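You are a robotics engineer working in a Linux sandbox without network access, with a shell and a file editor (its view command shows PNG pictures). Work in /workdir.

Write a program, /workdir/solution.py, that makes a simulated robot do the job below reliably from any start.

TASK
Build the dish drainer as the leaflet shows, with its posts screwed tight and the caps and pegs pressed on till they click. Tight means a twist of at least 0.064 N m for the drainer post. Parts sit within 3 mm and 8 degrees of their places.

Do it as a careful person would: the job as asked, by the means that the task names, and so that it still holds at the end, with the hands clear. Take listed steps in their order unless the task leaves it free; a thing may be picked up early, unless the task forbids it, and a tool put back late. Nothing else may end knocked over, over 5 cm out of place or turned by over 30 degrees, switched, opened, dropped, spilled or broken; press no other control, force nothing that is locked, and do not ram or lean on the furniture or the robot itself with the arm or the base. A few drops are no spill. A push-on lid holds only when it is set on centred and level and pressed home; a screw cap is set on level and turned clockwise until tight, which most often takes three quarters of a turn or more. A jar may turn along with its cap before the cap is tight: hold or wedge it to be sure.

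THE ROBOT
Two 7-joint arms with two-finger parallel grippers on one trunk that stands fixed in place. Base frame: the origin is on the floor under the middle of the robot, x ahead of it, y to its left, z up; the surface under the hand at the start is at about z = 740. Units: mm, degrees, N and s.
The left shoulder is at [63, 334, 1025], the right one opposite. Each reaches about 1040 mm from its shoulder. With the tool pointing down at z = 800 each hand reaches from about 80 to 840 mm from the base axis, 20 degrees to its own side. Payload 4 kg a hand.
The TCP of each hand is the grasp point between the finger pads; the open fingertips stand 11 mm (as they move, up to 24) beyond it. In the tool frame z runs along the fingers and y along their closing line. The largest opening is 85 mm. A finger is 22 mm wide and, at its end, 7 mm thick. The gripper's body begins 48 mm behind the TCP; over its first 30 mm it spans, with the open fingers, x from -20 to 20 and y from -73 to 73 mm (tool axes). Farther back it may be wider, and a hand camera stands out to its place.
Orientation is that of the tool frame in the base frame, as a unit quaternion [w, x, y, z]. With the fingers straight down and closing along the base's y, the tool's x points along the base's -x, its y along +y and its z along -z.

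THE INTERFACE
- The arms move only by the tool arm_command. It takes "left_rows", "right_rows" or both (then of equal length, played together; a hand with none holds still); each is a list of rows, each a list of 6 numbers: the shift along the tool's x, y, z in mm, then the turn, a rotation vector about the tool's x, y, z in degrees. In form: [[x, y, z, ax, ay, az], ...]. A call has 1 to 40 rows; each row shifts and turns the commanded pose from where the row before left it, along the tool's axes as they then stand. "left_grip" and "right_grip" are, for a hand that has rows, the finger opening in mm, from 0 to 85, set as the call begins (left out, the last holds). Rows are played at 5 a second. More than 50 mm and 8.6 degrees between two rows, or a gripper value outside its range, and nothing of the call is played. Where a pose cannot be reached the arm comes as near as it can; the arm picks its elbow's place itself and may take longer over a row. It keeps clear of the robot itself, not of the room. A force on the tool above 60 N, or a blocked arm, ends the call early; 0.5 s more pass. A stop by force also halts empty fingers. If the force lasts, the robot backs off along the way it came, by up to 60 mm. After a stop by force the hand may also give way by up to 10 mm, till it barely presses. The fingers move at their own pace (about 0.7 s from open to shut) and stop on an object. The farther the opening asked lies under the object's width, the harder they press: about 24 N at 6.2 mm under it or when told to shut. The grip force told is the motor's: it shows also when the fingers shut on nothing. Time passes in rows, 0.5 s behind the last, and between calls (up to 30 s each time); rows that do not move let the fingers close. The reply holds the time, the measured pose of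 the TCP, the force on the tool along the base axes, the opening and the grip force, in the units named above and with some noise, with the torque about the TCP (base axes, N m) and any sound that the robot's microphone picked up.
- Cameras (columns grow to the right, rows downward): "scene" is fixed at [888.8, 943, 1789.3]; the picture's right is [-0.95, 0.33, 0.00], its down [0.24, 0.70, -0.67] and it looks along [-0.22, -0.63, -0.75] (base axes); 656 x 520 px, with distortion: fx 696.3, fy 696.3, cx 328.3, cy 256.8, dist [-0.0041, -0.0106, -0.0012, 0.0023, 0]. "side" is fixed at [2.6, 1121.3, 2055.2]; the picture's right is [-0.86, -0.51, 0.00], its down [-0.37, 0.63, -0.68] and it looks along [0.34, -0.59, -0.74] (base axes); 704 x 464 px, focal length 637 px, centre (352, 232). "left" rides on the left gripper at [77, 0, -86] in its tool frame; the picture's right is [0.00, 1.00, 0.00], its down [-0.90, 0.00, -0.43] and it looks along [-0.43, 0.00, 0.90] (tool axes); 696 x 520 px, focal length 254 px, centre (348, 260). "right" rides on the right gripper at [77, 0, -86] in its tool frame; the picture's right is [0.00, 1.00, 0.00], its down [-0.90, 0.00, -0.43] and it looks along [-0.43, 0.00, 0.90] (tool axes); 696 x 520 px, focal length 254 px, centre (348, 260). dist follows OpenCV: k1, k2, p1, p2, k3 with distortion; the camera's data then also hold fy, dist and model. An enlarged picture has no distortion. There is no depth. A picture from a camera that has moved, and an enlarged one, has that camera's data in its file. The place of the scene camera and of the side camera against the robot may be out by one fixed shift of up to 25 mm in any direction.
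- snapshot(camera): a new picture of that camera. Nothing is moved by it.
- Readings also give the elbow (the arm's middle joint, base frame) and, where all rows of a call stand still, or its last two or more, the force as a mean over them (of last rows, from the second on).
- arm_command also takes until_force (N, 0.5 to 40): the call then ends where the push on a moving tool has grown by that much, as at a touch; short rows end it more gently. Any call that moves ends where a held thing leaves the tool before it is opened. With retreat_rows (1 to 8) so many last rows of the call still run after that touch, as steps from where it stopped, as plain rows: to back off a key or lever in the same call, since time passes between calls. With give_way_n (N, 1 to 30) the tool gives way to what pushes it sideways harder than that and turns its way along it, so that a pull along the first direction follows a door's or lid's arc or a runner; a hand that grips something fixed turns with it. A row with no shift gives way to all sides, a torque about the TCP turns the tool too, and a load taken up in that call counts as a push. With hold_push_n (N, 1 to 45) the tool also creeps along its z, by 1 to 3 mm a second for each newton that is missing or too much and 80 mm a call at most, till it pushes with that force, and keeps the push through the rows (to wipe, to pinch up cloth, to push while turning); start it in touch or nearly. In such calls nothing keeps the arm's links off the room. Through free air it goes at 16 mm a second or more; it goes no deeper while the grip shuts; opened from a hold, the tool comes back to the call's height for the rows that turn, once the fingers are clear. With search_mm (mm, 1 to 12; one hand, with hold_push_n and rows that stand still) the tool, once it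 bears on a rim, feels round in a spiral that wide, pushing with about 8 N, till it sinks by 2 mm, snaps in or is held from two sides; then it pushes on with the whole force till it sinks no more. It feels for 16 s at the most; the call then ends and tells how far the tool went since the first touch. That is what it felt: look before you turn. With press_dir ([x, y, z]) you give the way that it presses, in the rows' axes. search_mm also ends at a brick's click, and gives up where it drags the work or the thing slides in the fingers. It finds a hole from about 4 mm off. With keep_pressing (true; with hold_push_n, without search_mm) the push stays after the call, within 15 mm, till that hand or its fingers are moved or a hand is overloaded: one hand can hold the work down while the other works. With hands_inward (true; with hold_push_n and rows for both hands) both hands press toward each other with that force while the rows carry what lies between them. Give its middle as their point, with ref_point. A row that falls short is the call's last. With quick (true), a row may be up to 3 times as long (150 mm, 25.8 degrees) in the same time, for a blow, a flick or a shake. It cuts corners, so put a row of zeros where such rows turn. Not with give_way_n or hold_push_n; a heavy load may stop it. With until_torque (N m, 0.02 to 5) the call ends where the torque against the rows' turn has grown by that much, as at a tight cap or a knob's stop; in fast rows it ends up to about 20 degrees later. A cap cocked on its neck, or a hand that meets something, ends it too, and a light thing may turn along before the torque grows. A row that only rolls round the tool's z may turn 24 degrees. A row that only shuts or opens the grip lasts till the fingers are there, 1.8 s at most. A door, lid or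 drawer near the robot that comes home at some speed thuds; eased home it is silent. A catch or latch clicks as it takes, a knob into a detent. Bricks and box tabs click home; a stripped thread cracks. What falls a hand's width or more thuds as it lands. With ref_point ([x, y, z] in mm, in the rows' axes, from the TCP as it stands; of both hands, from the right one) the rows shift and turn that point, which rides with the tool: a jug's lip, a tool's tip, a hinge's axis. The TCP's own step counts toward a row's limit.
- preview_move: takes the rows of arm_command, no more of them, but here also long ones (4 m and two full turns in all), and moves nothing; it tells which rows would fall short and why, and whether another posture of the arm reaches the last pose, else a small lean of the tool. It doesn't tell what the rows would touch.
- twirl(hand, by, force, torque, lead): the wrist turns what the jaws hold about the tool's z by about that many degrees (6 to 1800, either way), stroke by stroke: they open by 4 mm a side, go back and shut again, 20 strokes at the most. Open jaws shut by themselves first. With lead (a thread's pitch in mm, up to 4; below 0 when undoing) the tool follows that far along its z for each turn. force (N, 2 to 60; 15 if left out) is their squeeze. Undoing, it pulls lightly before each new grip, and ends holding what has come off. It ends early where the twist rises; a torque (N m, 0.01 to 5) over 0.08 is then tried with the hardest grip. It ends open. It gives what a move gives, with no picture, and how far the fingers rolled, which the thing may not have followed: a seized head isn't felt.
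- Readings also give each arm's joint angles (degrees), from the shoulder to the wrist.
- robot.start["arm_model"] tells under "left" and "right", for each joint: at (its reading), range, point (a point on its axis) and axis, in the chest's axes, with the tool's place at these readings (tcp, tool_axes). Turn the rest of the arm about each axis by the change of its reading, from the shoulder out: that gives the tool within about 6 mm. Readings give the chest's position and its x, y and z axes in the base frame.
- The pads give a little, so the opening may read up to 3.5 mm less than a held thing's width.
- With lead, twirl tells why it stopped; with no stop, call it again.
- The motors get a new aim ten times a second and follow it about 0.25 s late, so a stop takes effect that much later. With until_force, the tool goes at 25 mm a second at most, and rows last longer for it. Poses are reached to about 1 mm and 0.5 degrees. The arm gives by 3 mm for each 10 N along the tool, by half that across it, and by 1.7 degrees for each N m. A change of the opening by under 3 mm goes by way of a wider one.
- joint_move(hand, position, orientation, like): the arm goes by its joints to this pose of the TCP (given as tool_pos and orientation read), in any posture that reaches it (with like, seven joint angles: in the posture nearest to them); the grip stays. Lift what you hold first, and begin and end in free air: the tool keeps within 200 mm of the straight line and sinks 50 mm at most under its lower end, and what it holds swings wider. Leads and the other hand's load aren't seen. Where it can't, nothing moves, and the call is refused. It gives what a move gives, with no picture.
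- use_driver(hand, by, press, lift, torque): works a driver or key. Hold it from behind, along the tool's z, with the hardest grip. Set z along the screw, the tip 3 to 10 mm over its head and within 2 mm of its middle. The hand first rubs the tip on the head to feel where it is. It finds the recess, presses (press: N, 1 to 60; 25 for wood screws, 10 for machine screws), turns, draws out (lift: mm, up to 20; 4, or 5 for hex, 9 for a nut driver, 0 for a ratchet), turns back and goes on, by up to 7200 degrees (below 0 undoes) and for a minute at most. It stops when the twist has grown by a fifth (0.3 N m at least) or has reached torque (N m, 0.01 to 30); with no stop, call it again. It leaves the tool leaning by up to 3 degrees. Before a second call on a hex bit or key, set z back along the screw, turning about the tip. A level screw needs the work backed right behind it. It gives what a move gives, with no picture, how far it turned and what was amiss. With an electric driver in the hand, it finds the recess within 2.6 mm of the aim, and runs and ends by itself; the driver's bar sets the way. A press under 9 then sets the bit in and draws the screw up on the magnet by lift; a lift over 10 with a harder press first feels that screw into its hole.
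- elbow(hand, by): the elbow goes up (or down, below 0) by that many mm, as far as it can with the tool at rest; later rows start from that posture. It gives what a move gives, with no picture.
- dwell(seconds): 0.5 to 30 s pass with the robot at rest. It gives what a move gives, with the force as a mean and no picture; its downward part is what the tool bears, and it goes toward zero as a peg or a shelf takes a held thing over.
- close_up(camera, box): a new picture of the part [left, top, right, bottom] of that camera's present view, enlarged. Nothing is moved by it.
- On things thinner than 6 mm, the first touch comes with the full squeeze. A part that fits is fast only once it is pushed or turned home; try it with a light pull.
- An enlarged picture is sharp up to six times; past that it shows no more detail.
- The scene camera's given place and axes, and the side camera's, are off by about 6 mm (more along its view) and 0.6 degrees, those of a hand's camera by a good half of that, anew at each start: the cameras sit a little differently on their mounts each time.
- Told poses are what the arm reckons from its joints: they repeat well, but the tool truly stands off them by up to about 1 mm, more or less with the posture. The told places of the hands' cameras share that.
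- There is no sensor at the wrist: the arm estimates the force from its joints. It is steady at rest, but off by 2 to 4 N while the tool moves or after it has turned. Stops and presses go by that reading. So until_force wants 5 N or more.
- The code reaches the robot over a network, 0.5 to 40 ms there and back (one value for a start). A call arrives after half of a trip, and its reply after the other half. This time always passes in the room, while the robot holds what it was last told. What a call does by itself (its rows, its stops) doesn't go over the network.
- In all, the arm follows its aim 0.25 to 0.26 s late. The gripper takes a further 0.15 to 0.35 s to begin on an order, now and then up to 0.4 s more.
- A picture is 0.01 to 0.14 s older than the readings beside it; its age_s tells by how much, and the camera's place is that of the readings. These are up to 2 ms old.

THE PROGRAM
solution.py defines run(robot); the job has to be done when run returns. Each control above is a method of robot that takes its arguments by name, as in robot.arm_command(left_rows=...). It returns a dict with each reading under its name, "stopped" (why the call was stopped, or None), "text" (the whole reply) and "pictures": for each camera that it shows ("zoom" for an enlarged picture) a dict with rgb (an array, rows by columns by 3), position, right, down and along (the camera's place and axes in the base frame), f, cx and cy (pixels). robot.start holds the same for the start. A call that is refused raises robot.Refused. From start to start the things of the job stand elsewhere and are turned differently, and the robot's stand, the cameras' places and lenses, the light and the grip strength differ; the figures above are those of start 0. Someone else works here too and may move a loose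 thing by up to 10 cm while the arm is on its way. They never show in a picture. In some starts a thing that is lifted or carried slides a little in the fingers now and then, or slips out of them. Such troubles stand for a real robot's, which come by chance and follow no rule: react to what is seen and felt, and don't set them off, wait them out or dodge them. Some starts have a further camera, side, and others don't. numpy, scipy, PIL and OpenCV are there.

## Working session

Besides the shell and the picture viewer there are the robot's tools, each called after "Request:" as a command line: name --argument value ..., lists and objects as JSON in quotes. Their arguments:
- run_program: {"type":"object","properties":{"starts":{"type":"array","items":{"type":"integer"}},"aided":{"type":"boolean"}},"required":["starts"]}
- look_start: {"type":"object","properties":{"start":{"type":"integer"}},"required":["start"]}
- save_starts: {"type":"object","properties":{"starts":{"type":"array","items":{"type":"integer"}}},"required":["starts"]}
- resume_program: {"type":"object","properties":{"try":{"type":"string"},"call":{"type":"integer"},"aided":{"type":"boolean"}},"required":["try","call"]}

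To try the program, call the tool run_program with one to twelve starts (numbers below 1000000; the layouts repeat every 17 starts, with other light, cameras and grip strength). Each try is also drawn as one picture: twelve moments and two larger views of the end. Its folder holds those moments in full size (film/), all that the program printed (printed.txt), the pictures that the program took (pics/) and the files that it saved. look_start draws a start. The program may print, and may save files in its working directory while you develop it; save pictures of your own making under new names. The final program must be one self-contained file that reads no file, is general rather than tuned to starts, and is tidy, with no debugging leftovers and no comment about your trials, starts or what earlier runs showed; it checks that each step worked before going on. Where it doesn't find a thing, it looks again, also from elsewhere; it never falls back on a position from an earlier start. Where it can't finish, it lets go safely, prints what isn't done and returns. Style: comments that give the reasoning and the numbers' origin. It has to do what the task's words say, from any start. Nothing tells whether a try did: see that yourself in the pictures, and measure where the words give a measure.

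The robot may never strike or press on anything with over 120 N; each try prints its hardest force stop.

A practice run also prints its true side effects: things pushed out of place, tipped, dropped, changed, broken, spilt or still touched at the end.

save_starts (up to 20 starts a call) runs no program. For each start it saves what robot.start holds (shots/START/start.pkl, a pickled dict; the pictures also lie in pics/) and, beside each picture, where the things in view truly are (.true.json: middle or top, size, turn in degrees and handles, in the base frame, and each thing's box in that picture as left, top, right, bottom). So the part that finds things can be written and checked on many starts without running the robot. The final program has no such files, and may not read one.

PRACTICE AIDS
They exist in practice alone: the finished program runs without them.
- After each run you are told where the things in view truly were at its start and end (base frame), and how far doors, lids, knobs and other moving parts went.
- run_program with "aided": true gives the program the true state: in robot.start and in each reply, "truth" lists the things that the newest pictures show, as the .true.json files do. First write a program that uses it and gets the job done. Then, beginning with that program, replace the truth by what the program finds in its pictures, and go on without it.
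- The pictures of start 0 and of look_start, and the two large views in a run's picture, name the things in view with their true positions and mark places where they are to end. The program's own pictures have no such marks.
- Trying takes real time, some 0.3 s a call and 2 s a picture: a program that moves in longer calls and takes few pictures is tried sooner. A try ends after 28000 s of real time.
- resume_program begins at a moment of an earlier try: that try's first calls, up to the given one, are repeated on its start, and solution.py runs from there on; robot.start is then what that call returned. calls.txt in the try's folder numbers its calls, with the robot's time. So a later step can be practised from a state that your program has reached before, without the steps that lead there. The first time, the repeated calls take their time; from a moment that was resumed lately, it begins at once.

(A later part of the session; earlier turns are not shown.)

```bash
cd /workdir && cat src/b_vision.py
```

```text
# ---------------------------------------------------------------------------- pictures

# The hand camera in the tool frame, as the robot's description gives it.
CAMERA = pose((76.9, 0, -86), (0, -25.5, 0)) @ spin(90)
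FOCAL, PICTURE = 254.2, np.array([696, 520])
COLOURS = ("dark", "pink", "plain")
# The least step across an edge that counts, as a share of the brightness there.
LEAST_STEP = np.array([0.14, 0.22, 0.04])

# A grid on the table, wider than both arms reach.
CELL, CORNER, GRID = 2.0, np.array([60.0, -860.0]), (560, 860)


def cell_of(points):
    index = np.rint((np.asarray(points)[..., :2] - CORNER) / CELL).astype(int)
    return np.clip(index[..., 0], 0, GRID[0] - 1), np.clip(index[..., 1], 0, GRID[1] - 1)


class View:
    """One picture of a hand camera. `lens` holds that camera's mounting error and white."""

    def __init__(self, picture, lens, told, opening):
        self.lens, self.told = lens, told
        self.focal = picture["f"]
        self.centre = np.array([picture["cx"], picture["cy"]]) - 0.5
        self.rgb = picture["rgb"]
        self.size = np.array(self.rgb.shape[1::-1])
        self.smooth = np.dstack(self.layers()[:2])
        self.hand_pieces = [moved(told @ inverse(CAMERA), piece)
                            for piece in sum(gripper_pieces(opening), [])[:-2]]

    @property
    def fingers(self):
        return self.cover(self.hand_pieces, 1 + self.focal / 100)

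    @property
    def eye(self):
        return self.told @ self.lens.error

    def project(self, points, eye=None):
        eye = self.eye if eye is None else eye
        local = (points - eye[:3, 3]) @ eye[:3, :3]
        return self.centre + self.focal * local[..., :2] / np.maximum(local[..., 2:], 5)

    def scale(self, points):
        """Pixels per mm at these points."""
        return self.focal / np.maximum((points - self.eye[:3, 3]) @ self.eye[:3, 2], 5)

    def cover(self, pieces, margin=0):
        """A mask of what these pieces cover in the picture."""
        mask = np.zeros(self.rgb.shape[:2], np.uint8)
        for piece in pieces:
            uv = np.clip(self.project(piece), -20000, 20000)
            if (uv.max(0) > 0).all() and (uv.min(0) < self.size).all():
                cv2.fillConvexPoly(mask, cv2.convexHull(np.rint(uv * 8).astype(np.int32)), 1, shift=3)
        return cv2.dilate(mask, np.ones((2 * int(margin) + 1,) * 2)) if margin >= 1 else mask

    def layers(self):
        """Brightness, and red less green, both smoothed against the grain."""
        rgb = cv2.GaussianBlur(self.rgb.astype(np.float32) / self.lens.white, (0, 0), 0.8)
        return rgb.mean(2), rgb[..., 0] - rgb[..., 1], rgb[..., 0] - rgb[..., 2]

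    def sample(self, uv):
        """Brightness and redness at these pixels (rows x columns x 2)."""
        values = cv2.remap(self.smooth, uv.astype(np.float32), None, cv2.INTER_LINEAR,
                           borderMode=cv2.BORDER_REPLICATE)
        return values[..., 0], values[..., 1]

    def share(self, colour):
        """How surely each pixel has this colour, from 0 to 1."""
        light, red, warm = self.layers()
        if colour == "dark":
            # Darker than its surroundings within about 25 mm, so that shade does not count.
            width = 2 * int(self.focal / 25) + 1
            around = cv2.morphologyEx(light, cv2.MORPH_CLOSE, np.ones((width, width)))
            value = np.where(red < 0.5 * light + 5, (0.82 - (light + 3) / (around + 3)) / 0.25, 0)
        elif colour == "pink":
            value = (red / (light + 7) - 0.45) / 0.3
        elif colour == "table":
            value = (-red / (light + 7) - 0.06) / 0.06
        elif colour == "board":
            value = np.where(red < 0.45 * light, (warm / (light + 7) - 0.28) / 0.1, 0)
        else:
            value = 1 - self.share("table") - self.share("board")
        return np.clip(value, 0, 1).astype(np.float32)

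    def from_above(self, image, height):
        """The image thrown onto the level plane at this height, on the table's grid."""
        eye = self.eye
        steps = np.c_[(0, CELL, 0), (CELL, 0, 0), np.r_[CORNER, height] - eye[:3, 3]]
        lens = np.array([[self.focal, 0, self.centre[0]], [0, self.focal, self.centre[1]], UP])
        plane = cv2.warpPerspective(image, lens @ eye[:3, :3].T @ steps, GRID[::-1],
                                    flags=cv2.INTER_LINEAR | cv2.WARP_INVERSE_MAP)
        depth = eye[:3, 2] @ steps
        ahead = np.add.outer(np.arange(GRID[0]) * depth[1], np.arange(GRID[1]) * depth[0])
        return plane * (np.abs(ahead + depth[2] - 400) < 380)


class Evidence:
    """How well several views agree that a point in space has a colour."""

    def __init__(self, views, colour, known=()):
        self.images = []
        for view in views:
            valid = 1 - np.maximum(view.fingers, view.cover(known, 1)).astype(np.float32)
            self.images.append((view, view.share(colour) * valid, valid))
        self.planes = {}

    def at(self, height):
        height = 2 * round(height / 2)
        if height not in self.planes:
            hits = sum(view.from_above(image, height) for view, image, _ in self.images)
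            looks = sum(view.from_above(valid, height) for view, _, valid in self.images)
            self.planes[height] = hits / (looks + 0.2)
        return self.planes[height]


# ---------------------------------------------------------------------------- fitting

Outline = namedtuple("Outline", "points normals colours")
Fit = namedtuple("Fit", "pose agreement count")


def merit(found):
    """Good agreement over few points may be chance, so the count weighs in."""
    return found.agreement * np.sqrt(found.count)


def outline(shape, T, view, known=()):
    """Points of the model that lie on its visible outline, with outward normals in the picture."""
    points, normals, colours = [], [], []
    for colour, piece in shape.marks:
        uv = view.project(moved(T, piece))
        order = cv2.convexHull(uv.astype(np.float32), returnPoints=False)[:, 0]
        order = np.r_[order, order[0]]
        sides = np.diff(uv[order], axis=0)
        run = np.r_[0, np.cumsum(norm(sides))]
        count = int(np.clip(run[-1] / (2 + view.focal / 130), 6, 80))
        at = (np.arange(count) + 0.5) * run[-1] / count
        side = sides[np.clip(np.searchsorted(run, at) - 1, 0, len(sides) - 1)]
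        points.append(np.stack([np.interp(at, run, piece[order, k]) for k in range(3)], 1))
        normals.append(side[:, ::-1] * (1, -1) / (norm(side)[:, None] + 1e-9))
        colours.append(np.full(count, COLOURS.index(colour)))
    points, normals, colours = map(np.concatenate, (points, normals, colours))
    own = [piece for colour, piece in shape.marks if colour != "plain"] + list(shape.screens)
    hidden = view.cover([moved(T, piece) for piece in own])
    if shape.colour != "pink":
        # Black on black shows no edge, or the wrong one.
        hidden |= view.fingers | view.cover(known, 1 + view.focal / 400)
    beside = np.rint(view.project(moved(T, points)) + 2 * normals).astype(int)
    good = ((beside > 3) & (beside < view.size - 4)).all(1)
    good[good] = hidden[beside[good, 1], beside[good, 0]] == 0
    return Outline(points[good], normals[good], colours[good])


def edge_strength(view, line, inside, outside):
    """The step from the outside to the inside, in units of the least step that counts."""
    (light_in, red_in), (light_out, red_out) = view.sample(inside), view.sample(outside)
    colours = line.colours[:, None]
    step = np.where(colours == 0, light_out - light_in, red_in - red_out)
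    return step, step / (np.maximum(light_in, light_out) + 10) / LEAST_STEP[colours]


def find_edges(view, line, T, reach):
    """For each outline point the sharpest fitting edge within reach, and whether there is one."""
    world = moved(T, line.points)
    span = np.clip(reach * np.median(view.scale(world)), 2, 30)
    offsets = np.linspace(-span, span, 25)
    normals = line.normals[:, None]
    uv = view.project(world)[:, None] + offsets[:, None] * normals
    half = max(1.3, span / 12)
    step, strength = edge_strength(view, line, uv - half * normals, uv + half * normals)
    rows = np.arange(len(uv))
    best = (step * (1 - 0.4 * (offsets / span) ** 2))[:, 1:-1].argmax(1) + 1
    before, peak, after = step[rows, best - 1], step[rows, best], step[rows, best + 1]
    fine = np.clip(0.5 * (before - after) / np.minimum(before - 2 * peak + after, -1e-6), -2, 2)
    edges = uv[rows, best] + (fine * span / 12)[:, None] * line.normals
    return edges, (strength[rows, best] > 1) & (np.abs(fine) < 2)


def fit(shape, guess, views, spread, axes=None, known=()):
    """The pose near `guess` at which the model's outlines lie on the pictures' edges.

    `spread` tells how far the guess may be off: three shifts and three turns about the
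    thing's middle, along `axes` (the base's if left out).
    """
    spread = np.array(spread, float)
    frame = pose(shape.centre(guess))
    if axes is not None:
        frame[:3, :3] = axes[:3, :3]
    local = inverse(frame) @ guess

    def at(change):
        return frame @ pose(change[..., :3], change[..., 3:]) @ local

    def outlines(change):
        lines = [(view, outline(shape, at(change), view, known)) for view in views]
        return [(view, line) for view, line in lines if len(line.points) > 3]

    # First a coarse draw from the spread, as edges alone would settle on a neighbour.
    change, draw = np.zeros(6), np.random.default_rng(0).normal(size=(700, 6))
    draw[0] = 0
    for share, band in ((1, 2.5), (0.4, 1.8), (0.15, 1.2)) if spread[:3].max() > 1 else ():
        trials = change + draw * spread * share
        poses, score, count = at(trials), 0, 1
        for view, line in outlines(change):
            line = Outline(*(column[::1 + len(line.points) // 70] for column in line))
            uv = view.project(moved(poses, line.points)).swapaxes(0, 1)
            across = max(1.5, band * view.scale(frame[:3, 3])) * line.normals[:, None]
            strength = edge_strength(view, line, uv - across, uv + across)[1]
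            score, count = score + np.clip(strength, -1, 3).sum(0), count + len(uv)
        change = trials[np.argmax(score / count - 0.01 * ((trials / spread) ** 2).sum(1))]

    # Then Gauss-Newton on the edges. A seventh unknown lets the outline swell or shrink.
    state, prior = np.r_[change, 0], np.r_[spread, 0.2] ** -2.0
    nudges = np.r_[np.zeros((1, 6)), np.eye(6) * 0.01]
    agreement = count = 0
    for reach in (3, 2, 1.2, 1.2):
        matched = [(view, line, *find_edges(view, line, at(state[:6]), reach))
                   for view, line in outlines(state[:6])]
        for _ in range(3):
            normal, pull, near = np.diag(prior), -prior * state, []
            for view, line, edges, found in matched:
                world = moved(at(state[:6] + nudges), line.points)
                scale = view.scale(world[0])
                miss = ((view.project(world) - edges) * line.normals).sum(2) / scale
                slope = np.c_[(miss[1:] - miss[0]).T / 0.01, np.ones(len(edges))]
                miss, noise = miss[0] + state[6], np.hypot(0.2, 0.4 / scale)
                # A view's points share its errors, so together they weigh as 30 at most.
                weight = found * min(1, 30 / (found.sum() + 1)) / noise ** 2
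                weight = weight / (1 + (miss / (noise * reach)) ** 2)
                normal, pull = normal + slope.T * weight @ slope, pull - slope.T @ (weight * miss)
                near.append(found / (1 + (miss / (0.5 + 0.9 / scale)) ** 4))
            state = state + np.linalg.solve(normal, pull)
        if near:
            agreement, count = np.concatenate(near).mean(), np.concatenate(near).sum()
    return Fit(at(state[:6]), agreement, count)


def candidates(shape, evidence, rests, supports, area, most):
    """The likeliest poses, by how many of the shape's cores have its colour."""
    found = []
    for (rest, period), support in itertools.product(rests, supports):
        cores = moved(raised(rest, support), np.r_[shape.cores, shape.gaps])
        anchor = cores[0] * (1, 1, 0)
        first = evidence.at(cores[0, 2]) * area
        rows, columns = np.nonzero(first > 0.45)
        keep = np.argsort(-first[rows, columns], kind="stable")[:6000]
        spots = CORNER + CELL * np.c_[rows[keep], columns[keep]]
        # Yaw steps that move the farthest core by 3 mm.
        steps = int(np.radians(period) * norm((cores - anchor)[:, :2]).max() / 3) + 1
        yaws = np.arange(steps) * period / steps
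        offsets = moved(spin(yaws), cores - anchor)
        score = sum(evidence.at(core[2])[cell_of(spots[:, None] + offsets[:, k, :2])]
                    * (1 if k < len(shape.cores) else -1)
                    for k, core in enumerate(cores)) / len(shape.cores)
        taken = []
        for k in np.argsort(-score.max(1)):
            if score[k].max() < 0.35 or len(taken) == most:
                break
            if all(norm(spots[k] - spot) > 12 for spot in taken):
                taken.append(spots[k])
                T = pose((*spots[k], support)) @ spin(yaws[score[k].argmax()]) @ pose(-anchor) @ rest
                found.append((score[k].max(), T))
    return [T for _, T in sorted(found, key=lambda entry: -entry[0])]


def find(shape, views, area, supports, known=(), wanted=1, rests=None):
    """Up to `wanted` things of this shape in the area, the surest first."""
    rests = shape.rests if rests is None else rests
    groups, spread = [views], (2, 2, 1.5, 1.5, 1.5, 3)
    if shape is SHELF:
        # It may lie aslant on other things; then the views disagree, and each proposes alone.
        groups, spread = [[view] for view in views], (2, 2, 5, 5, 5, 3)
        supports = [support + 6 for support in supports]
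    fits = []
    for group in groups:
        evidence = Evidence(group, shape.colour, known)
        for guess in candidates(shape, evidence, rests, supports, area, wanted + 2)[:3 * wanted + 2]:
            found = fit(shape, guess, group, spread, known=known)
            if len(group) < len(views) and found.agreement > 0.4:
                found = fit(shape, found.pose, views, spread, known=known)
            fits.append(found)
    result = []
    for new in sorted(fits, key=merit, reverse=True):
        if new.agreement > 0.4 and new.count > 12 and all(
                norm(shape.centre(new.pose) - shape.centre(old.pose)) > 15 for old in result):
            result.append(new)
    return result[:wanted]


class Lens:
    """What is learnt about one hand camera: how it sits on its mount, and its colour cast."""

    def __init__(self):
        self.error, self.white = np.eye(4), np.ones(3, np.float32)


def calibrate(sightings):
    """Fits the cameras' mounting errors and the base's pose to the rails' holes.

    `sightings` pairs each view with the base's pose as that view alone shows it.
    """
    holes = Shape("holes", "dark", [TRAY], marks=HOLE_MARKS)
    lenses = list(dict.fromkeys(view.lens for view, _ in sightings))
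    edges = []
    for view, T in sightings:
        line = outline(holes, T, view)
        uv, found = find_edges(view, line, T, 1.2)
        edges.append((view, line.points[found], line.normals[found], uv[found]))
    start = levelled(sightings[0][1])
    # The unknowns, each in units of its described error: the base (the table's height is known),
    # the holes' seeming size, each camera's mount, and the arm's own error at each view.
    sizes = np.r_[50, 50, 1, 10, 0.5, np.tile([4, 4, 4, 0.4, 0.4, 0.4], len(lenses)),
                  np.tile([0.5, 0.5, 0.5, 0.1, 0.1, 0.1], len(edges))]

    def unpack(x):
        x = x * sizes
        errors = pose(*x[5:].reshape(-1, 2, 3).swapaxes(0, 1))
        return pose((*start[:2, 3] + x[:2], TABLE + x[2])) @ spin(yaw_of(start) + x[3]), x[4], errors

    def misses(x):
        base, swell, errors = unpack(x)
        result = [x]
        for (view, points, normals, uv), slack in zip(edges, errors[len(lenses):]):
            world = moved(base, points)
            seen = view.project(world, view.told @ slack @ errors[lenses.index(view.lens)])
            result.append((((seen - uv) * normals).sum(1) + swell) / 0.6)
        return np.concatenate(result)

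    base, _, errors = unpack(least_squares(misses, np.zeros(len(sizes)), method="lm").x)
    for lens, error in zip(lenses, errors):
        lens.error = error
    # The tray is a neutral grey.
    for view, T in sightings:
        uv = view.project(moved(T, [(x, y, 10) for x in range(-130, -20, 10) for y in (-15, 0, 15)]))
        columns, rows = np.clip(uv, 0, view.size - 1).astype(int).T
        grey = np.median(view.rgb[rows, columns], 0)
        view.lens.white = np.clip(grey / grey.mean(), 0.85, 1.15).astype(np.float32)
    return base
```

```bash
cd /workdir && cat src/c_plan.py
```

```text
# ---------------------------------------------------------------------------- reach

# From the robot's arm model: shoulders, upper arm, forearm, and from the wrist to the TCP.
SIDE, OTHER = {"left": 1, "right": -1}, {"left": "right", "right": "left"}
SHOULDER = {hand: np.array([60, 330 * SIDE[hand], 1025.0]) for hand in HANDS}
UPPER_ARM, FOREARM, WRIST = 420.8, 314.4, 309.5
LONGEST = UPPER_ARM + FOREARM - 13
DOWN = pose(turn=(0, 180, 0))
Posture = namedtuple("Posture", "reach twist bend roll")


def wrist_of(tools):
    return tools[..., :3, 3] - WRIST * tools[..., :3, 2]


def posture(hand, tools):
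    """The wrist's distance from the shoulder, and joints 5, 6 and 7, with the elbow up."""
    arm = wrist_of(tools) - SHOULDER[hand]
    reach = norm(arm)
    corner = (FOREARM ** 2 + reach ** 2 - UPPER_ARM ** 2) / (2 * FOREARM * reach)
    slope = np.degrees(np.arccos(arm[..., 2] / reach) + np.arccos(np.clip(corner, -1, 1)))
    forearm = (spin(np.degrees(np.arctan2(arm[..., 1], arm[..., 0])))
               @ pose(turn=np.multiply.outer(slope, (0, 1, 0))))
    M = np.swapaxes(forearm[..., :3, :3], -1, -2) @ tools[..., :3, :3]
    return Posture(reach, np.degrees(np.arctan2(M[..., 1, 2], M[..., 0, 2])),
                   np.degrees(np.arccos(np.clip(M[..., 2, 2], -1, 1))),
                   SIDE[hand] * np.degrees(np.arctan2(-M[..., 2, 1], M[..., 2, 0])))


def strain(hand, tools):
    """A cost for these poses, roughly in seconds. It is infinite where a joint nears its end,
    and where the hand lies so flat that the forearm comes down to the things on the table."""
    reach, twist, bend, roll = posture(hand, tools)
    able = ((reach > 300) & (reach < LONGEST) & (np.abs(twist) < 95) & (bend > 18) & (bend < 112)
            & (np.abs(roll) < 160) & (wrist_of(tools)[..., 0] > 150) & (lean_of(tools) > 123))
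    cost = (np.maximum(reach - 690, 0) / 10 + np.maximum(np.abs(roll) - 90, 0) / 25
            + ((180 - lean_of(tools)) / 20) ** 2)
    return np.where(able, cost, np.inf)


def high_elbow(hand, tools):
    """Where the elbow is when it stands as high as it can."""
    arm = wrist_of(tools) - SHOULDER[hand]
    reach = norm(arm)[..., None]
    along = np.minimum((UPPER_ARM ** 2 - FOREARM ** 2 + reach ** 2) / (2 * reach), UPPER_ARM)
    across = UP - arm * arm[..., 2:] / reach ** 2
    return (SHOULDER[hand] + along * arm / reach
            + np.sqrt(UPPER_ARM ** 2 - along ** 2) * across / norm(across)[..., None])


def arm_gap(hand, tools, other_tool):
    """For each pose, the distance between the middle lines of the two hands and forearms."""
    def line(side, poses):
        joints = poses[..., :3, 3], wrist_of(poses), high_elbow(side, poses)
        return np.stack([a + (b - a) * t for a, b in zip(joints, joints[1:])
                         for t in (0, 0.25, 0.5, 0.75)], -2)
    gaps = cdist(line(hand, tools).reshape(-1, 3), line(OTHER[hand], other_tool))
    return gaps.reshape(len(tools), -1).min(1)


def effort(hand, start, tools):
    """Roughly the seconds that the way from one pose to others takes."""
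    return (norm(tools[..., :3, 3] - start[..., :3, 3]) / 300
            + np.abs(posture(hand, tools).roll - posture(hand, start).roll) / 70)


def tilt_and_yaw(tool):
    axis = np.cross(-UP, tool[:3, 2])
    tilt = axis / (norm(axis) + 1e-9) * (180 - lean_of(tool))
    return tilt, yaw_of(pose(turn=-tilt) @ tool @ DOWN)


def way_between(hand, start, goal, roll):
    """Poses from start to goal, turning the way round that keeps joint 7 in its range.

    The wrist goes in a straight line, so it stays in reach. `roll` is joint 7's reading.
    """
    (tilt, yaw), (end_tilt, end_yaw) = tilt_and_yaw(start), tilt_and_yaw(goal)
    ways = []
    for turn in wrapped(end_yaw - yaw) + np.array([0, 360, -360]):
        steps = max(norm(goal[:3, 3] - start[:3, 3]) / 20, abs(turn) / 6, norm(end_tilt - tilt) / 4)
        t = np.linspace(0, 1, int(steps) + 2)[:, None]
        way = pose(turn=tilt + t * (end_tilt - tilt)) @ spin(yaw + t[:, 0] * turn) @ DOWN
        way[:, :3, 3] = (1 - t) * wrist_of(start) + t * wrist_of(goal) + WRIST * way[:, :3, 2]
        rolls = np.unwrap(posture(hand, way).roll, period=360)
        last = rolls[-1] + 360 * round((roll - rolls[0]) / 360)
        ways.append((max(abs(last), 170), len(ways), way))
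    return min(ways)[2]


# ---------------------------------------------------------------------------- room

def surface_points(pieces, spacing):
    points = []
    for piece in pieces:
        for corners in piece[ConvexHull(piece).simplices]:
            n = int(norm(corners - np.roll(corners, 1, 0)).max() / spacing * 1.5) + 1
            shares = [(i, j, n - i - j) for i in range(n + 1) for j in range(n + 1 - i)]
            points.append(np.array(shares) / n @ corners)
    points = np.concatenate(pieces + points)
    return points[np.unique(np.rint(points / spacing), axis=0, return_index=True)[1]]


@functools.lru_cache(None)
def gripper_points(opening):
    fingers, body = gripper_pieces(opening)
    return surface_points(fingers, 4), surface_points(body + CAMERA_PIECES, 14)


@functools.lru_cache(None)
def shape_points(shape):
    return surface_points(shape.solids, 5)


def draw_heights(heights, shape, T):
    """Raises the height map to the top of this thing, 1 mm wider all round."""
    for piece, faces in zip(shape.solids, shape.faces):
        world = moved(T, piece)
        (i0, i1), (j0, j1) = cell_of([world.min(0) - CELL, world.max(0) + CELL])
        x, y = np.meshgrid(np.arange(i0, i1 + 1), np.arange(j0, j1 + 1), indexing="ij")
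        normals = faces[:, :3] @ T[:3, :3].T
        offsets = faces[:, 3] - normals @ T[:3, 3] - norm(normals[:, :2])
        upward = np.where(np.abs(normals[:, 2]) < 1e-4, 1e-4, normals[:, 2])
        levels = -((np.dstack([x, y]) * CELL + CORNER) @ normals[:, :2].T + offsets) / upward
        top = np.minimum(levels[..., upward > 0].min(2), world[:, 2].max())
        inside = top >= levels[..., upward < 0].max(2) - 0.5
        patch = heights[i0:i1 + 1, j0:j1 + 1]
        patch[inside] = np.maximum(patch, top)[inside]


def widened(image, margin):
    size = 2 * int(margin / CELL) + 1
    return cv2.dilate(image, cv2.getStructuringElement(cv2.MORPH_ELLIPSE, (size, size)))


def around(point, radius):
    area = np.zeros(GRID, np.uint8)
    i, j = cell_of(point)
    return cv2.circle(area, (int(j), int(i)), int(radius / CELL), 1, -1)


class Terrain:
    """How high things stand on the table. All moves near things are vertical, so a pose
    that lies above this map can also be reached from above."""

    def __init__(self, ground, things):
        self.heights = ground.copy()
        for shape, T in things:
            draw_heights(self.heights, shape, T)
        self.maps = {0: self.heights}

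    def clearance(self, poses, points, margin=0):
        """How far the points stay above all that stands within the margin of them."""
        if margin not in self.maps:
            self.maps[margin] = widened(self.heights, margin)
        world = moved(poses, points)
        return (world[..., 2] - self.maps[margin][cell_of(world)]).min(-1)

    def hand_clearance(self, tools, opening, margin=0):
        """The same for a hand; its body is known less well than its fingers and gets 8 mm more."""
        fingers, body = gripper_points(round(opening))
        return np.minimum(self.clearance(tools, fingers, margin),
                          self.clearance(tools, body, margin + 8) - 4)


def flight(hand, way, terrain, opening, load):
    """The way, raised to one hill that keeps the hand and its load 18 mm above the terrain,
    and drawn in toward the shoulder where the height takes it out of reach."""
    way = way.copy()
    for _ in range(3):
        room = terrain.hand_clearance(way, opening, 14)
        if load is not None:
            room = np.minimum(room, terrain.clearance(way, load, 14))
        z = way[:, 2, 3] + np.maximum(18 - room, 0)
        way[:, 2, 3] = np.minimum(np.maximum.accumulate(z), np.maximum.accumulate(z[::-1])[::-1])
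        arm = wrist_of(way) - SHOULDER[hand]
        level = np.sqrt(np.maximum((LONGEST + 3) ** 2 - arm[:, 2] ** 2, 300 ** 2))
        way[:, :2, 3] -= arm[:, :2] * np.maximum(1 - level / norm(arm[:, :2]), 0)[:, None]
    return way


# ---------------------------------------------------------------------------- grips

Grip = namedtuple("Grip", "tool width cost")
Move = namedtuple("Move", "cost hand grip gap pick goal")
ROUND, EITHER_WAY = np.arange(0, 360, 15.0), np.array([0, 180.0])
SLANTS = (0, 10, -10, 20, -20, 30, -30, 40, -40)
CROSSWISE = (35, -35, 45, -45, 55, -55, 70, -70, 90, -90, 135, -135)


def grip(point, width, depth, slant=0, offset=0, facing=0, cost=0):
    """The tool's pose on a part. The fingertips go `depth` beyond the point, which lies
    `offset` from the pads' middle; the tool slants about its closing line."""
    tool = (pose(point) @ spin(facing) @ pose(turn=(0, slant, 0)) @ DOWN
            @ pose((-offset, 0, depth - finger_reach(width))))
    return Grip(tool, width, cost)


def corner_grips(points, width, depths, facings=(0,)):
    """Grips for a part that lies on its side, where only a corner of the pads has room."""
    return [grip(point, width, depth, slant, offset, facing, 8 - depth / 2 + abs(offset) / 4)
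            for point in points for depth in depths for slant in CROSSWISE
            for offset in (0, -3, 3, -6, 6) for facing in facings]


def gap_grips(length, depths):
    """Grips from end to end, or aslant of that, which get a short lying part out of a gap."""
    lying = pose((0, 0, length / 2), (0, 90, 0))
    return [Grip(lying @ spin(90 + skew) @ grip((0, 0, 0), length, depth).tool, length,
                 12 - depth / 2 + abs(skew) / 5)
            for depth in depths for skew in (0, 22, -22, 45, -45, 68, -68)]


def corner_drop(slant):
    """How much lower than its middle a slanted fingertip reaches."""
    return 11 * abs(np.sin(np.radians(slant)))


# For each kind: its grips, and the turns about its z that leave it the same.
GRIPS = {
    HOOP: ([grip((0, 0, 78.5), 6, 14, slant) for slant in SLANTS]
           + corner_grips([(45, 0, 45)], 6, (2, -1), (90, -90)), EITHER_WAY),
    POST: ([grip((0, 0, 102), 14, 15, slant) for slant in SLANTS]
           + corner_grips([(0, 0, 80)], 14, (5.5, 2)), ROUND),
    SHELF: ([grip((62.5, 0, 22), 3, 15.5 - corner_drop(slant), slant, 0, facing)
             for slant in SLANTS[:7] for facing in (90, -90)], EITHER_WAY),
    CAP: ([grip((0, 0, 10), 19, depth - corner_drop(slant), slant, cost=7 - depth)
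           for slant in SLANTS for depth in (7, 4)]
          + corner_grips([(0, 0, 10), (0, 0, 13)], 19, (7, 5, 3)) + gap_grips(21.5, (7, 4)), ROUND),
    PEG: ([grip((0, 0, 48), 12, 15, slant) for slant in SLANTS]
          + corner_grips([(0, 0, 38)], 12, (5.5, 2)), ROUND),
    CUP: ([grip((0, 0, 76), 54, 9 - corner_drop(slant) / 2, slant) for slant in SLANTS]
          + [grip((0, 0, 48), 52, 12, slant, cost=4) for slant in CROSSWISE], ROUND),
}
# How much wider than the part the fingers open to take it (where room is short, less), and to
# let it go.
TAKE_GAPS, LEAVE_GAP = (20, 8), 14


def upright_frame(shape, T):
    """For a round part, the same pose with its y axis level: the fingers close along it."""
    if len(GRIPS[shape][1]) == 2:
        return T
    return T @ spin(np.degrees(np.arctan2(T[2, 1], T[2, 0])))


def pose_costs(hand, tools, width, gap, rise, terrain, floor):
    """The cost of holding a part at these poses and of rising from there; infinite if it can't.

    `floor` is the least room that the fingertips need under them."""
    cost = np.full(len(tools), np.inf)
    level = np.abs(tools[:, 2, 1]) < 0.3
    if level.any():
        cost[level] = (strain(hand, tools[level]) + strain(hand, raised(tools[level], rise))) / 2
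    for opening in (min(width + gap, 85), width):
        able = np.isfinite(cost)
        if able.any():
            room = terrain.hand_clearance(tools[able], opening)
            snug = terrain.hand_clearance(tools[able], opening, 4) < floor
            cost[able] += np.where(room < floor, np.inf, 2.0 * snug)
    return cost


def plan_place(hand, tool, shape, held, width, goals, terrain, seated):
    """The best pose of the tool that brings a held part to one of the goals, or None."""
    places = np.concatenate([goal @ spin(GRIPS[shape][1]) for goal in goals]) @ inverse(held)
    costs = place_costs(hand, places, width, terrain, seated) + 3 * effort(hand, tool, places)
    return places[costs.argmin()] if np.isfinite(costs.min()) else None


def place_costs(hand, places, width, terrain, seated):
    """A seated part may be let go before it is home, so its fingers may lack some room."""
    return pose_costs(hand, places, width, LEAVE_GAP, 40, terrain, -3 if seated else 0.5)


def plan_move(shape, start, goals, terrain, tools, seated):
    """The cheapest hand and grip that take a part from its pose to one of the goals, or None.

    `tools` are the hands' present poses."""
    grips, turns = GRIPS[shape]
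    starts = upright_frame(shape, start) @ spin(turns)
    ends = np.concatenate([goal @ spin(turns) for goal in goals])
    best = None
    for gap, hand, each in itertools.product(TAKE_GAPS, HANDS, grips):
        extra = each.cost + (TAKE_GAPS[0] - gap) / 4
        if best and extra > best.cost:
            continue
        picks, places = starts @ each.tool, ends @ each.tool
        pick_costs = pose_costs(hand, picks, each.width, gap, 70, terrain, 0.9)
        if np.isinf(pick_costs).all():
            continue
        costs = ((pick_costs + effort(hand, tools[hand], picks))[:, None]
                 + place_costs(hand, places, each.width, terrain, seated)
                 + effort(hand, picks[:, None], places) + extra)
        i, j = np.unravel_index(costs.argmin(), costs.shape)
        if costs[i, j] < (best.cost if best else np.inf):
            best = Move(costs[i, j], hand, each, gap, picks[i], goals[j // len(turns)])
    return best


def plan_stroke(post, terrain, first_hand):
    """The hand, and its poses 10 degrees apart, for the best clockwise stroke on a post.

    Where no hand reaches the post from straight above, a slanted one goes round like a crank."""
    best = (0, None, None)
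    for hand, each in itertools.product(HANDS, GRIPS[POST][0][:len(SLANTS)]):
        tools = post @ spin(-10.0 * np.arange(36)) @ each.tool
        costs = strain(hand, tools)
        able = np.isfinite(costs) & (terrain.hand_clearance(tools, 14 + LEAVE_GAP, 6) > 5)
        slant = 180 - lean_of(tools[0])
        for first, count in itertools.product(range(36), range(5, 24)):
            steps = (first + np.arange(count)) % 36
            if able[steps].all() and np.abs(np.diff(posture(hand, tools[steps]).roll)).max() < 40:
                worth = (count * (3 if slant < 3 else 1) * (1.2 if hand == first_hand else 1)
                         / (1 + 0.1 * costs[steps].max()))
                if worth > best[0]:
                    best = (worth, hand, tools[steps])
    return best[1:]


def viewpoints(hand, target, distance):
    """Tool poses that show the target clear of the fingers, and their lines of sight."""
    tilts = pose(turn=[(0, 0, 0), (0, 18, 0), (0, -18, 0), (18, 0, 0), (-18, 0, 0),
                       (0, 36, 0), (0, -36, 0), (36, 0, 0), (-36, 0, 0)])
    rays = np.array([(-x, y, 1) for x in (0, 0.35, 0.75) for y in (0, -0.35, 0.35)
                     if x < 0.7 or y == 0])
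    tools = (spin(ROUND)[:, None] @ DOWN @ tilts).reshape(-1, 4, 4)
    sights = moved(tools, rays / norm(rays)[:, None])
    places = target - distance * sights - moved(tools, [CAMERA[:3, 3]])
    tools = (pose(places) @ tools[:, None]).reshape(-1, 4, 4)
    able = np.isfinite(strain(hand, tools))
    return tools[able], sights.reshape(-1, 3)[able]
```

```bash
cd /workdir && cat src/e_bench.py
```

```text
# ---------------------------------------------------------------------------- the bench

BOARD = TABLE + 8
# The cup, the tallest thing that stands loose, ends 94 mm above the table. Ways keep above that
# everywhere, as such a thing may have been moved since it was last seen.
CRUISE = TABLE + 95
# A post on its board ends 136 mm above the table, the leaflet 262 mm.
ABOVE_PARTS, ABOVE_ALL = TABLE + 145, TABLE + 255
# Where the left hand looks first (x, y, yaw); the right one does the same, mirrored.
SURVEY = ((430, 475, 90), (540, 285, 90), (430, 125, 270))
SHELF_SEAT = pose((89, 0, 127.5))
COUNTS = {POST: 4, HOOP: 5, SHELF: 1, CUP: 1, CAP: 4, PEG: 2}


class Part:
    def __init__(self, shape, T):
        self.shape, self.pose = shape, T

    @property
    def centre(self):
        return self.shape.centre(self.pose)


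def hulls(mask, least):
    """The points of each patch of a mask that has at least so many cells."""
    solid = cv2.morphologyEx(mask.astype(np.uint8), cv2.MORPH_OPEN, np.ones((5, 5)))
    patches = cv2.findContours(solid, cv2.RETR_EXTERNAL, cv2.CHAIN_APPROX_SIMPLE)[0]
    return [patch for patch in patches if cv2.contourArea(patch) > least]


def filled(outlines):
    mask = np.zeros(GRID, np.uint8)
    for points in outlines:
        cv2.fillConvexPoly(mask, cv2.convexHull(points), 1)
    return mask


def box_around(point, radius):
    return point + radius * np.r_[np.eye(3), -np.eye(3)]


class Bench:
    """What is known of the table and the things on it, and the looking that finds it out."""

    def __init__(self, arms):
        self.arms = arms
        self.table = around((480, 0), 900)
        self.ground = np.full(GRID, ABOVE_ALL, np.float32)
        self.base = self.leaflet = None
        self.loose = []     # parts
        self.fitted = []    # (shape, pose on the base)
        self.busy = None    # the hand that holds something

    # -- the room

    def things(self, without=None):
        things = [(part.shape, part.pose) for part in self.loose if part is not without]
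        if self.base is not None:
            things += [(BASE, self.base)] + [(shape, self.base @ T) for shape, T in self.fitted]
        if self.leaflet is not None:
            things.append((LEAFLET, self.leaflet))
        return things

    def terrain(self, without=None, floor=0):
        return Terrain(np.maximum(self.ground, floor), self.things(without))

    def screens(self, part=None):
        """The pieces of other things that may hide this part or be taken for it."""
        def beneath(shape, T):
            return shape is BASE or (shape is SHELF and part is not None and part.centre[2] > T[2, 3])
        return [piece for shape, T in self.things(part) if not beneath(shape, T)
                for piece in shape.pieces(T)]

    def gap_on_way(self, hand, goal):
        way = way_between(hand, self.arms.tool(hand), goal, self.arms.now[hand + "_joint angles"][6])
        return arm_gap(hand, way, self.arms.tool(OTHER[hand]))

    def move(self, hand, goal, opening=None, load=None, without=None):
        """Takes a hand to a pose, after getting the other one out of the way."""
        if self.busy != OTHER[hand] and self.gap_on_way(hand, goal).min() < ARM_GAP:
            self.park(OTHER[hand])
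        self.arms.travel(hand, goal, self.terrain(without, CRUISE), opening, load)

    def park(self, hand):
        rest = pose((350, 450 * SIDE[hand], 1020)) @ spin(180) @ DOWN
        self.arms.travel(hand, rest, self.terrain(floor=CRUISE))

    # -- looking

    def viewpoint(self, hands, target, distance, dislike, without=None):
        """The hand and pose that see the target at the least cost."""
        heights, cruise = self.terrain(without).heights, self.terrain(floor=CRUISE)
        options = []
        for hand in hands:
            tools, sights = viewpoints(hand, target, distance)
            rays = target - sights[:, None] * np.arange(25.0, distance, 3)[:, None]
            hidden = (rays[..., 2] < heights[cell_of(rays)]).any(1)
            costs = (effort(hand, self.arms.tool(hand), tools) + 0.3 * strain(hand, tools)
                     + 6 * hidden + dislike(hand, tools, sights))
            options += [(cost, hand, tool) for cost, tool in zip(costs, tools)]
        for _, hand, tool in sorted(options, key=lambda option: option[0]):
            if cruise.hand_clearance(tool, 85, 14) > 18:
                gaps = self.gap_on_way(hand, tool)
                if self.busy != OTHER[hand] or gaps.min() >= min(ARM_GAP, gaps[0]):
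                    return hand, tool
        raise Setback("there is no place to look from")

    def views_of(self, target, radius, count, distance, without=None, hands=HANDS, rolled=False):
        """Pictures of a spot: first a steep one, then others from directions unlike those so far."""
        views = []

        def dislike(hand, tools, sights):
            cost = 0 if views else angle_between(sights, -UP) / 8
            for view in views:
                cost += np.maximum(40 - angle_between(sights, target - view.eye[:3, 3]), 0) / 6
                if rolled:
                    cost += np.maximum(80 - apart(tools @ CAMERA, view.eye)[1], 0) / 12
            return cost

        for _ in range(count):
            hand, tool = self.viewpoint(hands, target, distance, dislike, without)
            self.move(hand, tool, 85)
            views.append(self.arms.look(hand, box_around(target, radius)))
            hands = (hand,)
        return views

    def overview(self):
        views = []
        for hand in HANDS:
            for x, y, yaw in SURVEY:
                self.move(hand, pose((x, y * SIDE[hand], 1030)) @ spin(yaw * SIDE[hand]) @ DOWN, 85)
                views.append(self.arms.look(hand))
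        return views

    def second_overview(self):
        """Pictures of the table from other places than the first overview's."""
        views = []
        for hand in HANDS:
            for x, y in ((620, 90), (650, 430), (370, 480), (350, 180)):
                target = np.array([x, y * SIDE[hand], TABLE])
                views += self.views_of(target, 500, 1, 390, hands=(hand,))
        return views

    # -- the first survey

    def survey(self):
        """Finds the base, the cameras' errors, the table, the leaflet and the parts."""
        views = self.overview()
        if not self.find_empty_base(views):
            views += self.second_overview()
            if not self.find_empty_base(views):
                raise Setback("the base was not found")
        self.calibrate(views)
        self.map_table(views)
        self.ground[:] = ABOVE_PARTS
        holes = moved(self.base, HOLES).mean(0)
        closer = [view for hand in HANDS
                  for view in self.views_of(holes, 110, 3, 285, hands=(hand,), rolled=True)]
        views += self.second_overview()
        self.calibrate(views + closer)
        self.map_table(views)
        for shape, count in COUNTS.items():
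            found = find(shape, views, self.table, (TABLE, BOARD), self.screens(), count,
                         shape.rests[:1])
            self.loose += [Part(shape, each.pose) for each in found]
        self.map_racks()

    def find_empty_base(self, views):
        # The holes look the same from both ends; the tray's outline tells which end is which.
        middle = np.mean(HOLES, 0) * (1, 1, 0)
        ends = np.eye(4), pose(middle) @ spin(180) @ pose(-middle)
        fits = [fit(BASE, guess @ end, [view], (4, 4, 2, 0.3, 0.3, 2)) for view in views
                for guess in candidates(BASE, Evidence([view], "dark"), BASE.rests, [TABLE],
                                        self.table, 2) for end in ends]
        # A base that is off by one hole agrees to 0.64 at most.
        fits = [each for each in fits if each.agreement > 0.72 and each.count > 60]
        if fits:
            self.base = max(fits, key=merit).pose
        return bool(fits)

    def calibrate(self, views):
        fits = [(view, fit(BASE, self.base, [view], (4, 4, 3, 0.3, 0.3, 1))) for view in views]
        sightings = [(view, each.pose) for view, each in fits
                     if each.agreement > 0.72 and each.count > 60]
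        if not sightings:
            raise Setback("the base is no longer where it was")
        self.base = calibrate(sightings)

    def map_table(self, views):
        patches = hulls(Evidence(views, "table").at(TABLE) > 0.5, 2000)
        if not patches:
            raise Setback("the table was not found")
        self.table = widened(filled([np.concatenate(patches)]), 12)
        boards = filled(hulls(Evidence(views, "board").at(BOARD) * self.table > 0.5, 500))
        self.ground = np.where(widened(boards, 2), BOARD, TABLE).astype(np.float32)
        lattice = np.zeros_like(self.table)
        lattice[::5, ::5] = self.table[::5, ::5]
        guesses = candidates(LEAFLET, Evidence(views, "plain"), LEAFLET.rests, [TABLE], lattice, 1)
        if not guesses:
            raise Setback("the leaflet was not found")
        self.leaflet = fit(LEAFLET, guesses[0], views, (6, 6, 2, 0.2, 2, 1.5)).pose

    def map_racks(self):
        """The hoops stand in two rails 14 mm high, and the posts on pins."""
        racks = {HOOP: [block((x - 10, x + 10), (-26, 26), (0, 15)) for x in (-45, 45)],
                 POST: [turned((5, 0), (5, 11))]}
        for part in self.loose:
            if part.shape in racks:
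                rack = Shape("rack", "plain", racks[part.shape])
                draw_heights(self.ground, rack, rack.set_down(levelled(part.pose), BOARD))

    # -- loose parts

    def examine(self, part):
        """Looks closely at a part from two sides; tells whether it is still there."""
        shape, known = part.shape, self.screens(part)
        size = norm(shape.vertices - shape.middle).max()
        views = self.views_of(part.centre, size + 8, 2, 215 + size / 2, part)
        fits = [fit(shape, part.pose, views, (3, 3, 3, 3, 3, 3), known=known)]
        if shape is CAP:
            # From afar a cap looks the same whether it stands or lies, and whichever way.
            middle = pose(shape.centre(fits[0].pose))
            for rest, period in shape.rests:
                for yaw in range(0, period + 1, 30)[:12]:
                    guess = middle @ spin(yaw) @ pose(-shape.centre(rest)) @ rest
                    fits.append(fit(shape, guess, views, (1.5, 1.5, 1.5, 3, 3, 10), known=known))
        best = max(fits, key=lambda each: each.agreement)
        if best.agreement < 0.6 or best.count < 20:
            return False
        part.pose = best.pose
        if shape is not SHELF and lean_of(part.pose) < 3:
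            part.pose = pose(part.centre) @ spin(yaw_of(part.pose)) @ pose(-shape.middle)
        bottom = moved(part.pose, shape.vertices)[:, 2].min()
        for support in (TABLE, BOARD):
            if shape is not SHELF and abs(bottom - support) < 2:
                part.pose = shape.set_down(part.pose, support)
        return True

    def seek(self, shape, near=None):
        """Looks for one more loose part of a kind, first around a place, then everywhere."""
        looks = [self.overview, self.second_overview]
        if near is not None:
            looks.insert(0, lambda: self.views_of(np.r_[near[:2], TABLE], 170, 3, 330))
        for look in looks:
            found = find(shape, look(), self.table, (TABLE, BOARD), self.screens(), 2)
            for each in found:
                part = Part(shape, each.pose)
                self.loose.append(part)
                if self.examine(part):
                    return part
                self.loose.remove(part)
        return None

    # -- the drainer

    def marker(self):
        """The shape by which the drainer is known at this stage, and its pose on the base."""
        if any(shape is SHELF for shape, _ in self.fitted):
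            return SHELF, SHELF_SEAT
        marks = [(colour, moved(T, piece)) for shape, T in self.fitted for colour, piece in shape.marks]
        empty = 2 * sum(shape is HOOP for shape, _ in self.fitted)
        return Shape("drainer", "dark", [TRAY], marks=BASE.marks[empty:] + marks), np.eye(4)

    def base_in(self, view, load):
        """The base's pose as this view shows it, or None."""
        shape, seat = self.marker()
        known = load + [piece for part in self.loose for piece in part.shape.pieces(part.pose)]
        if shape is SHELF:
            known += [piece for other, T in self.fitted if other in (CAP, PEG, CUP)
                      for piece in other.pieces(self.base @ T)]
        for spread in (2, 7):
            found = fit(shape, self.base @ seat, [view], (spread, spread, 0.7, 0.1, 0.1, spread / 3),
                        known=known)
            if found.agreement > 0.6 and found.count > 25:
                return found.pose @ inverse(seat)
        return None

    def post_watcher(self, hand, target):
        """Sets the other hand where it sees the target from the side, across the working hand's
        fingers but 35 degrees off, so that hoops in a row do not cover each other."""
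        closing = self.arms.tool(hand)[:3, 1] * (1, 1, 0)

        def dislike(_, tools, sights):
            aside = angle_between(sights * (1, 1, 0), closing)
            return (np.abs(np.minimum(aside, 180 - aside) - 35) / 12
                    + np.maximum(55 - angle_between(sights, -UP), 0) / 5)

        watcher, tool = self.viewpoint((OTHER[hand],), target, 370, dislike,
                                       min(self.loose, key=lambda part: norm(part.centre - target)))
        self.move(watcher, tool, 85)

    def close_views(self, hand, part):
        """Pictures of a part over the drainer, from both hands. They renew the base's pose."""
        corners, load = moved(part.pose, part.shape.vertices), part.shape.pieces(part.pose)
        wide, near = self.arms.look(hand), self.arms.look(hand, corners)
        shape, seat = self.marker()
        side = self.arms.look(OTHER[hand], np.r_[corners, moved(self.base @ seat, shape.vertices * 0.9)])
        side.hand_pieces += wide.hand_pieces
        own, other = self.base_in(wide, load), self.base_in(side, load)
        if own is None and other is None:
            raise Setback("the drainer is not where it was")
        self.base = other if own is None else own
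        if other is not None:
            # The arms' errors differ by a millimetre or so; the base ties them together.
            side.told = self.base @ inverse(other) @ side.told
        return [near, side]
```

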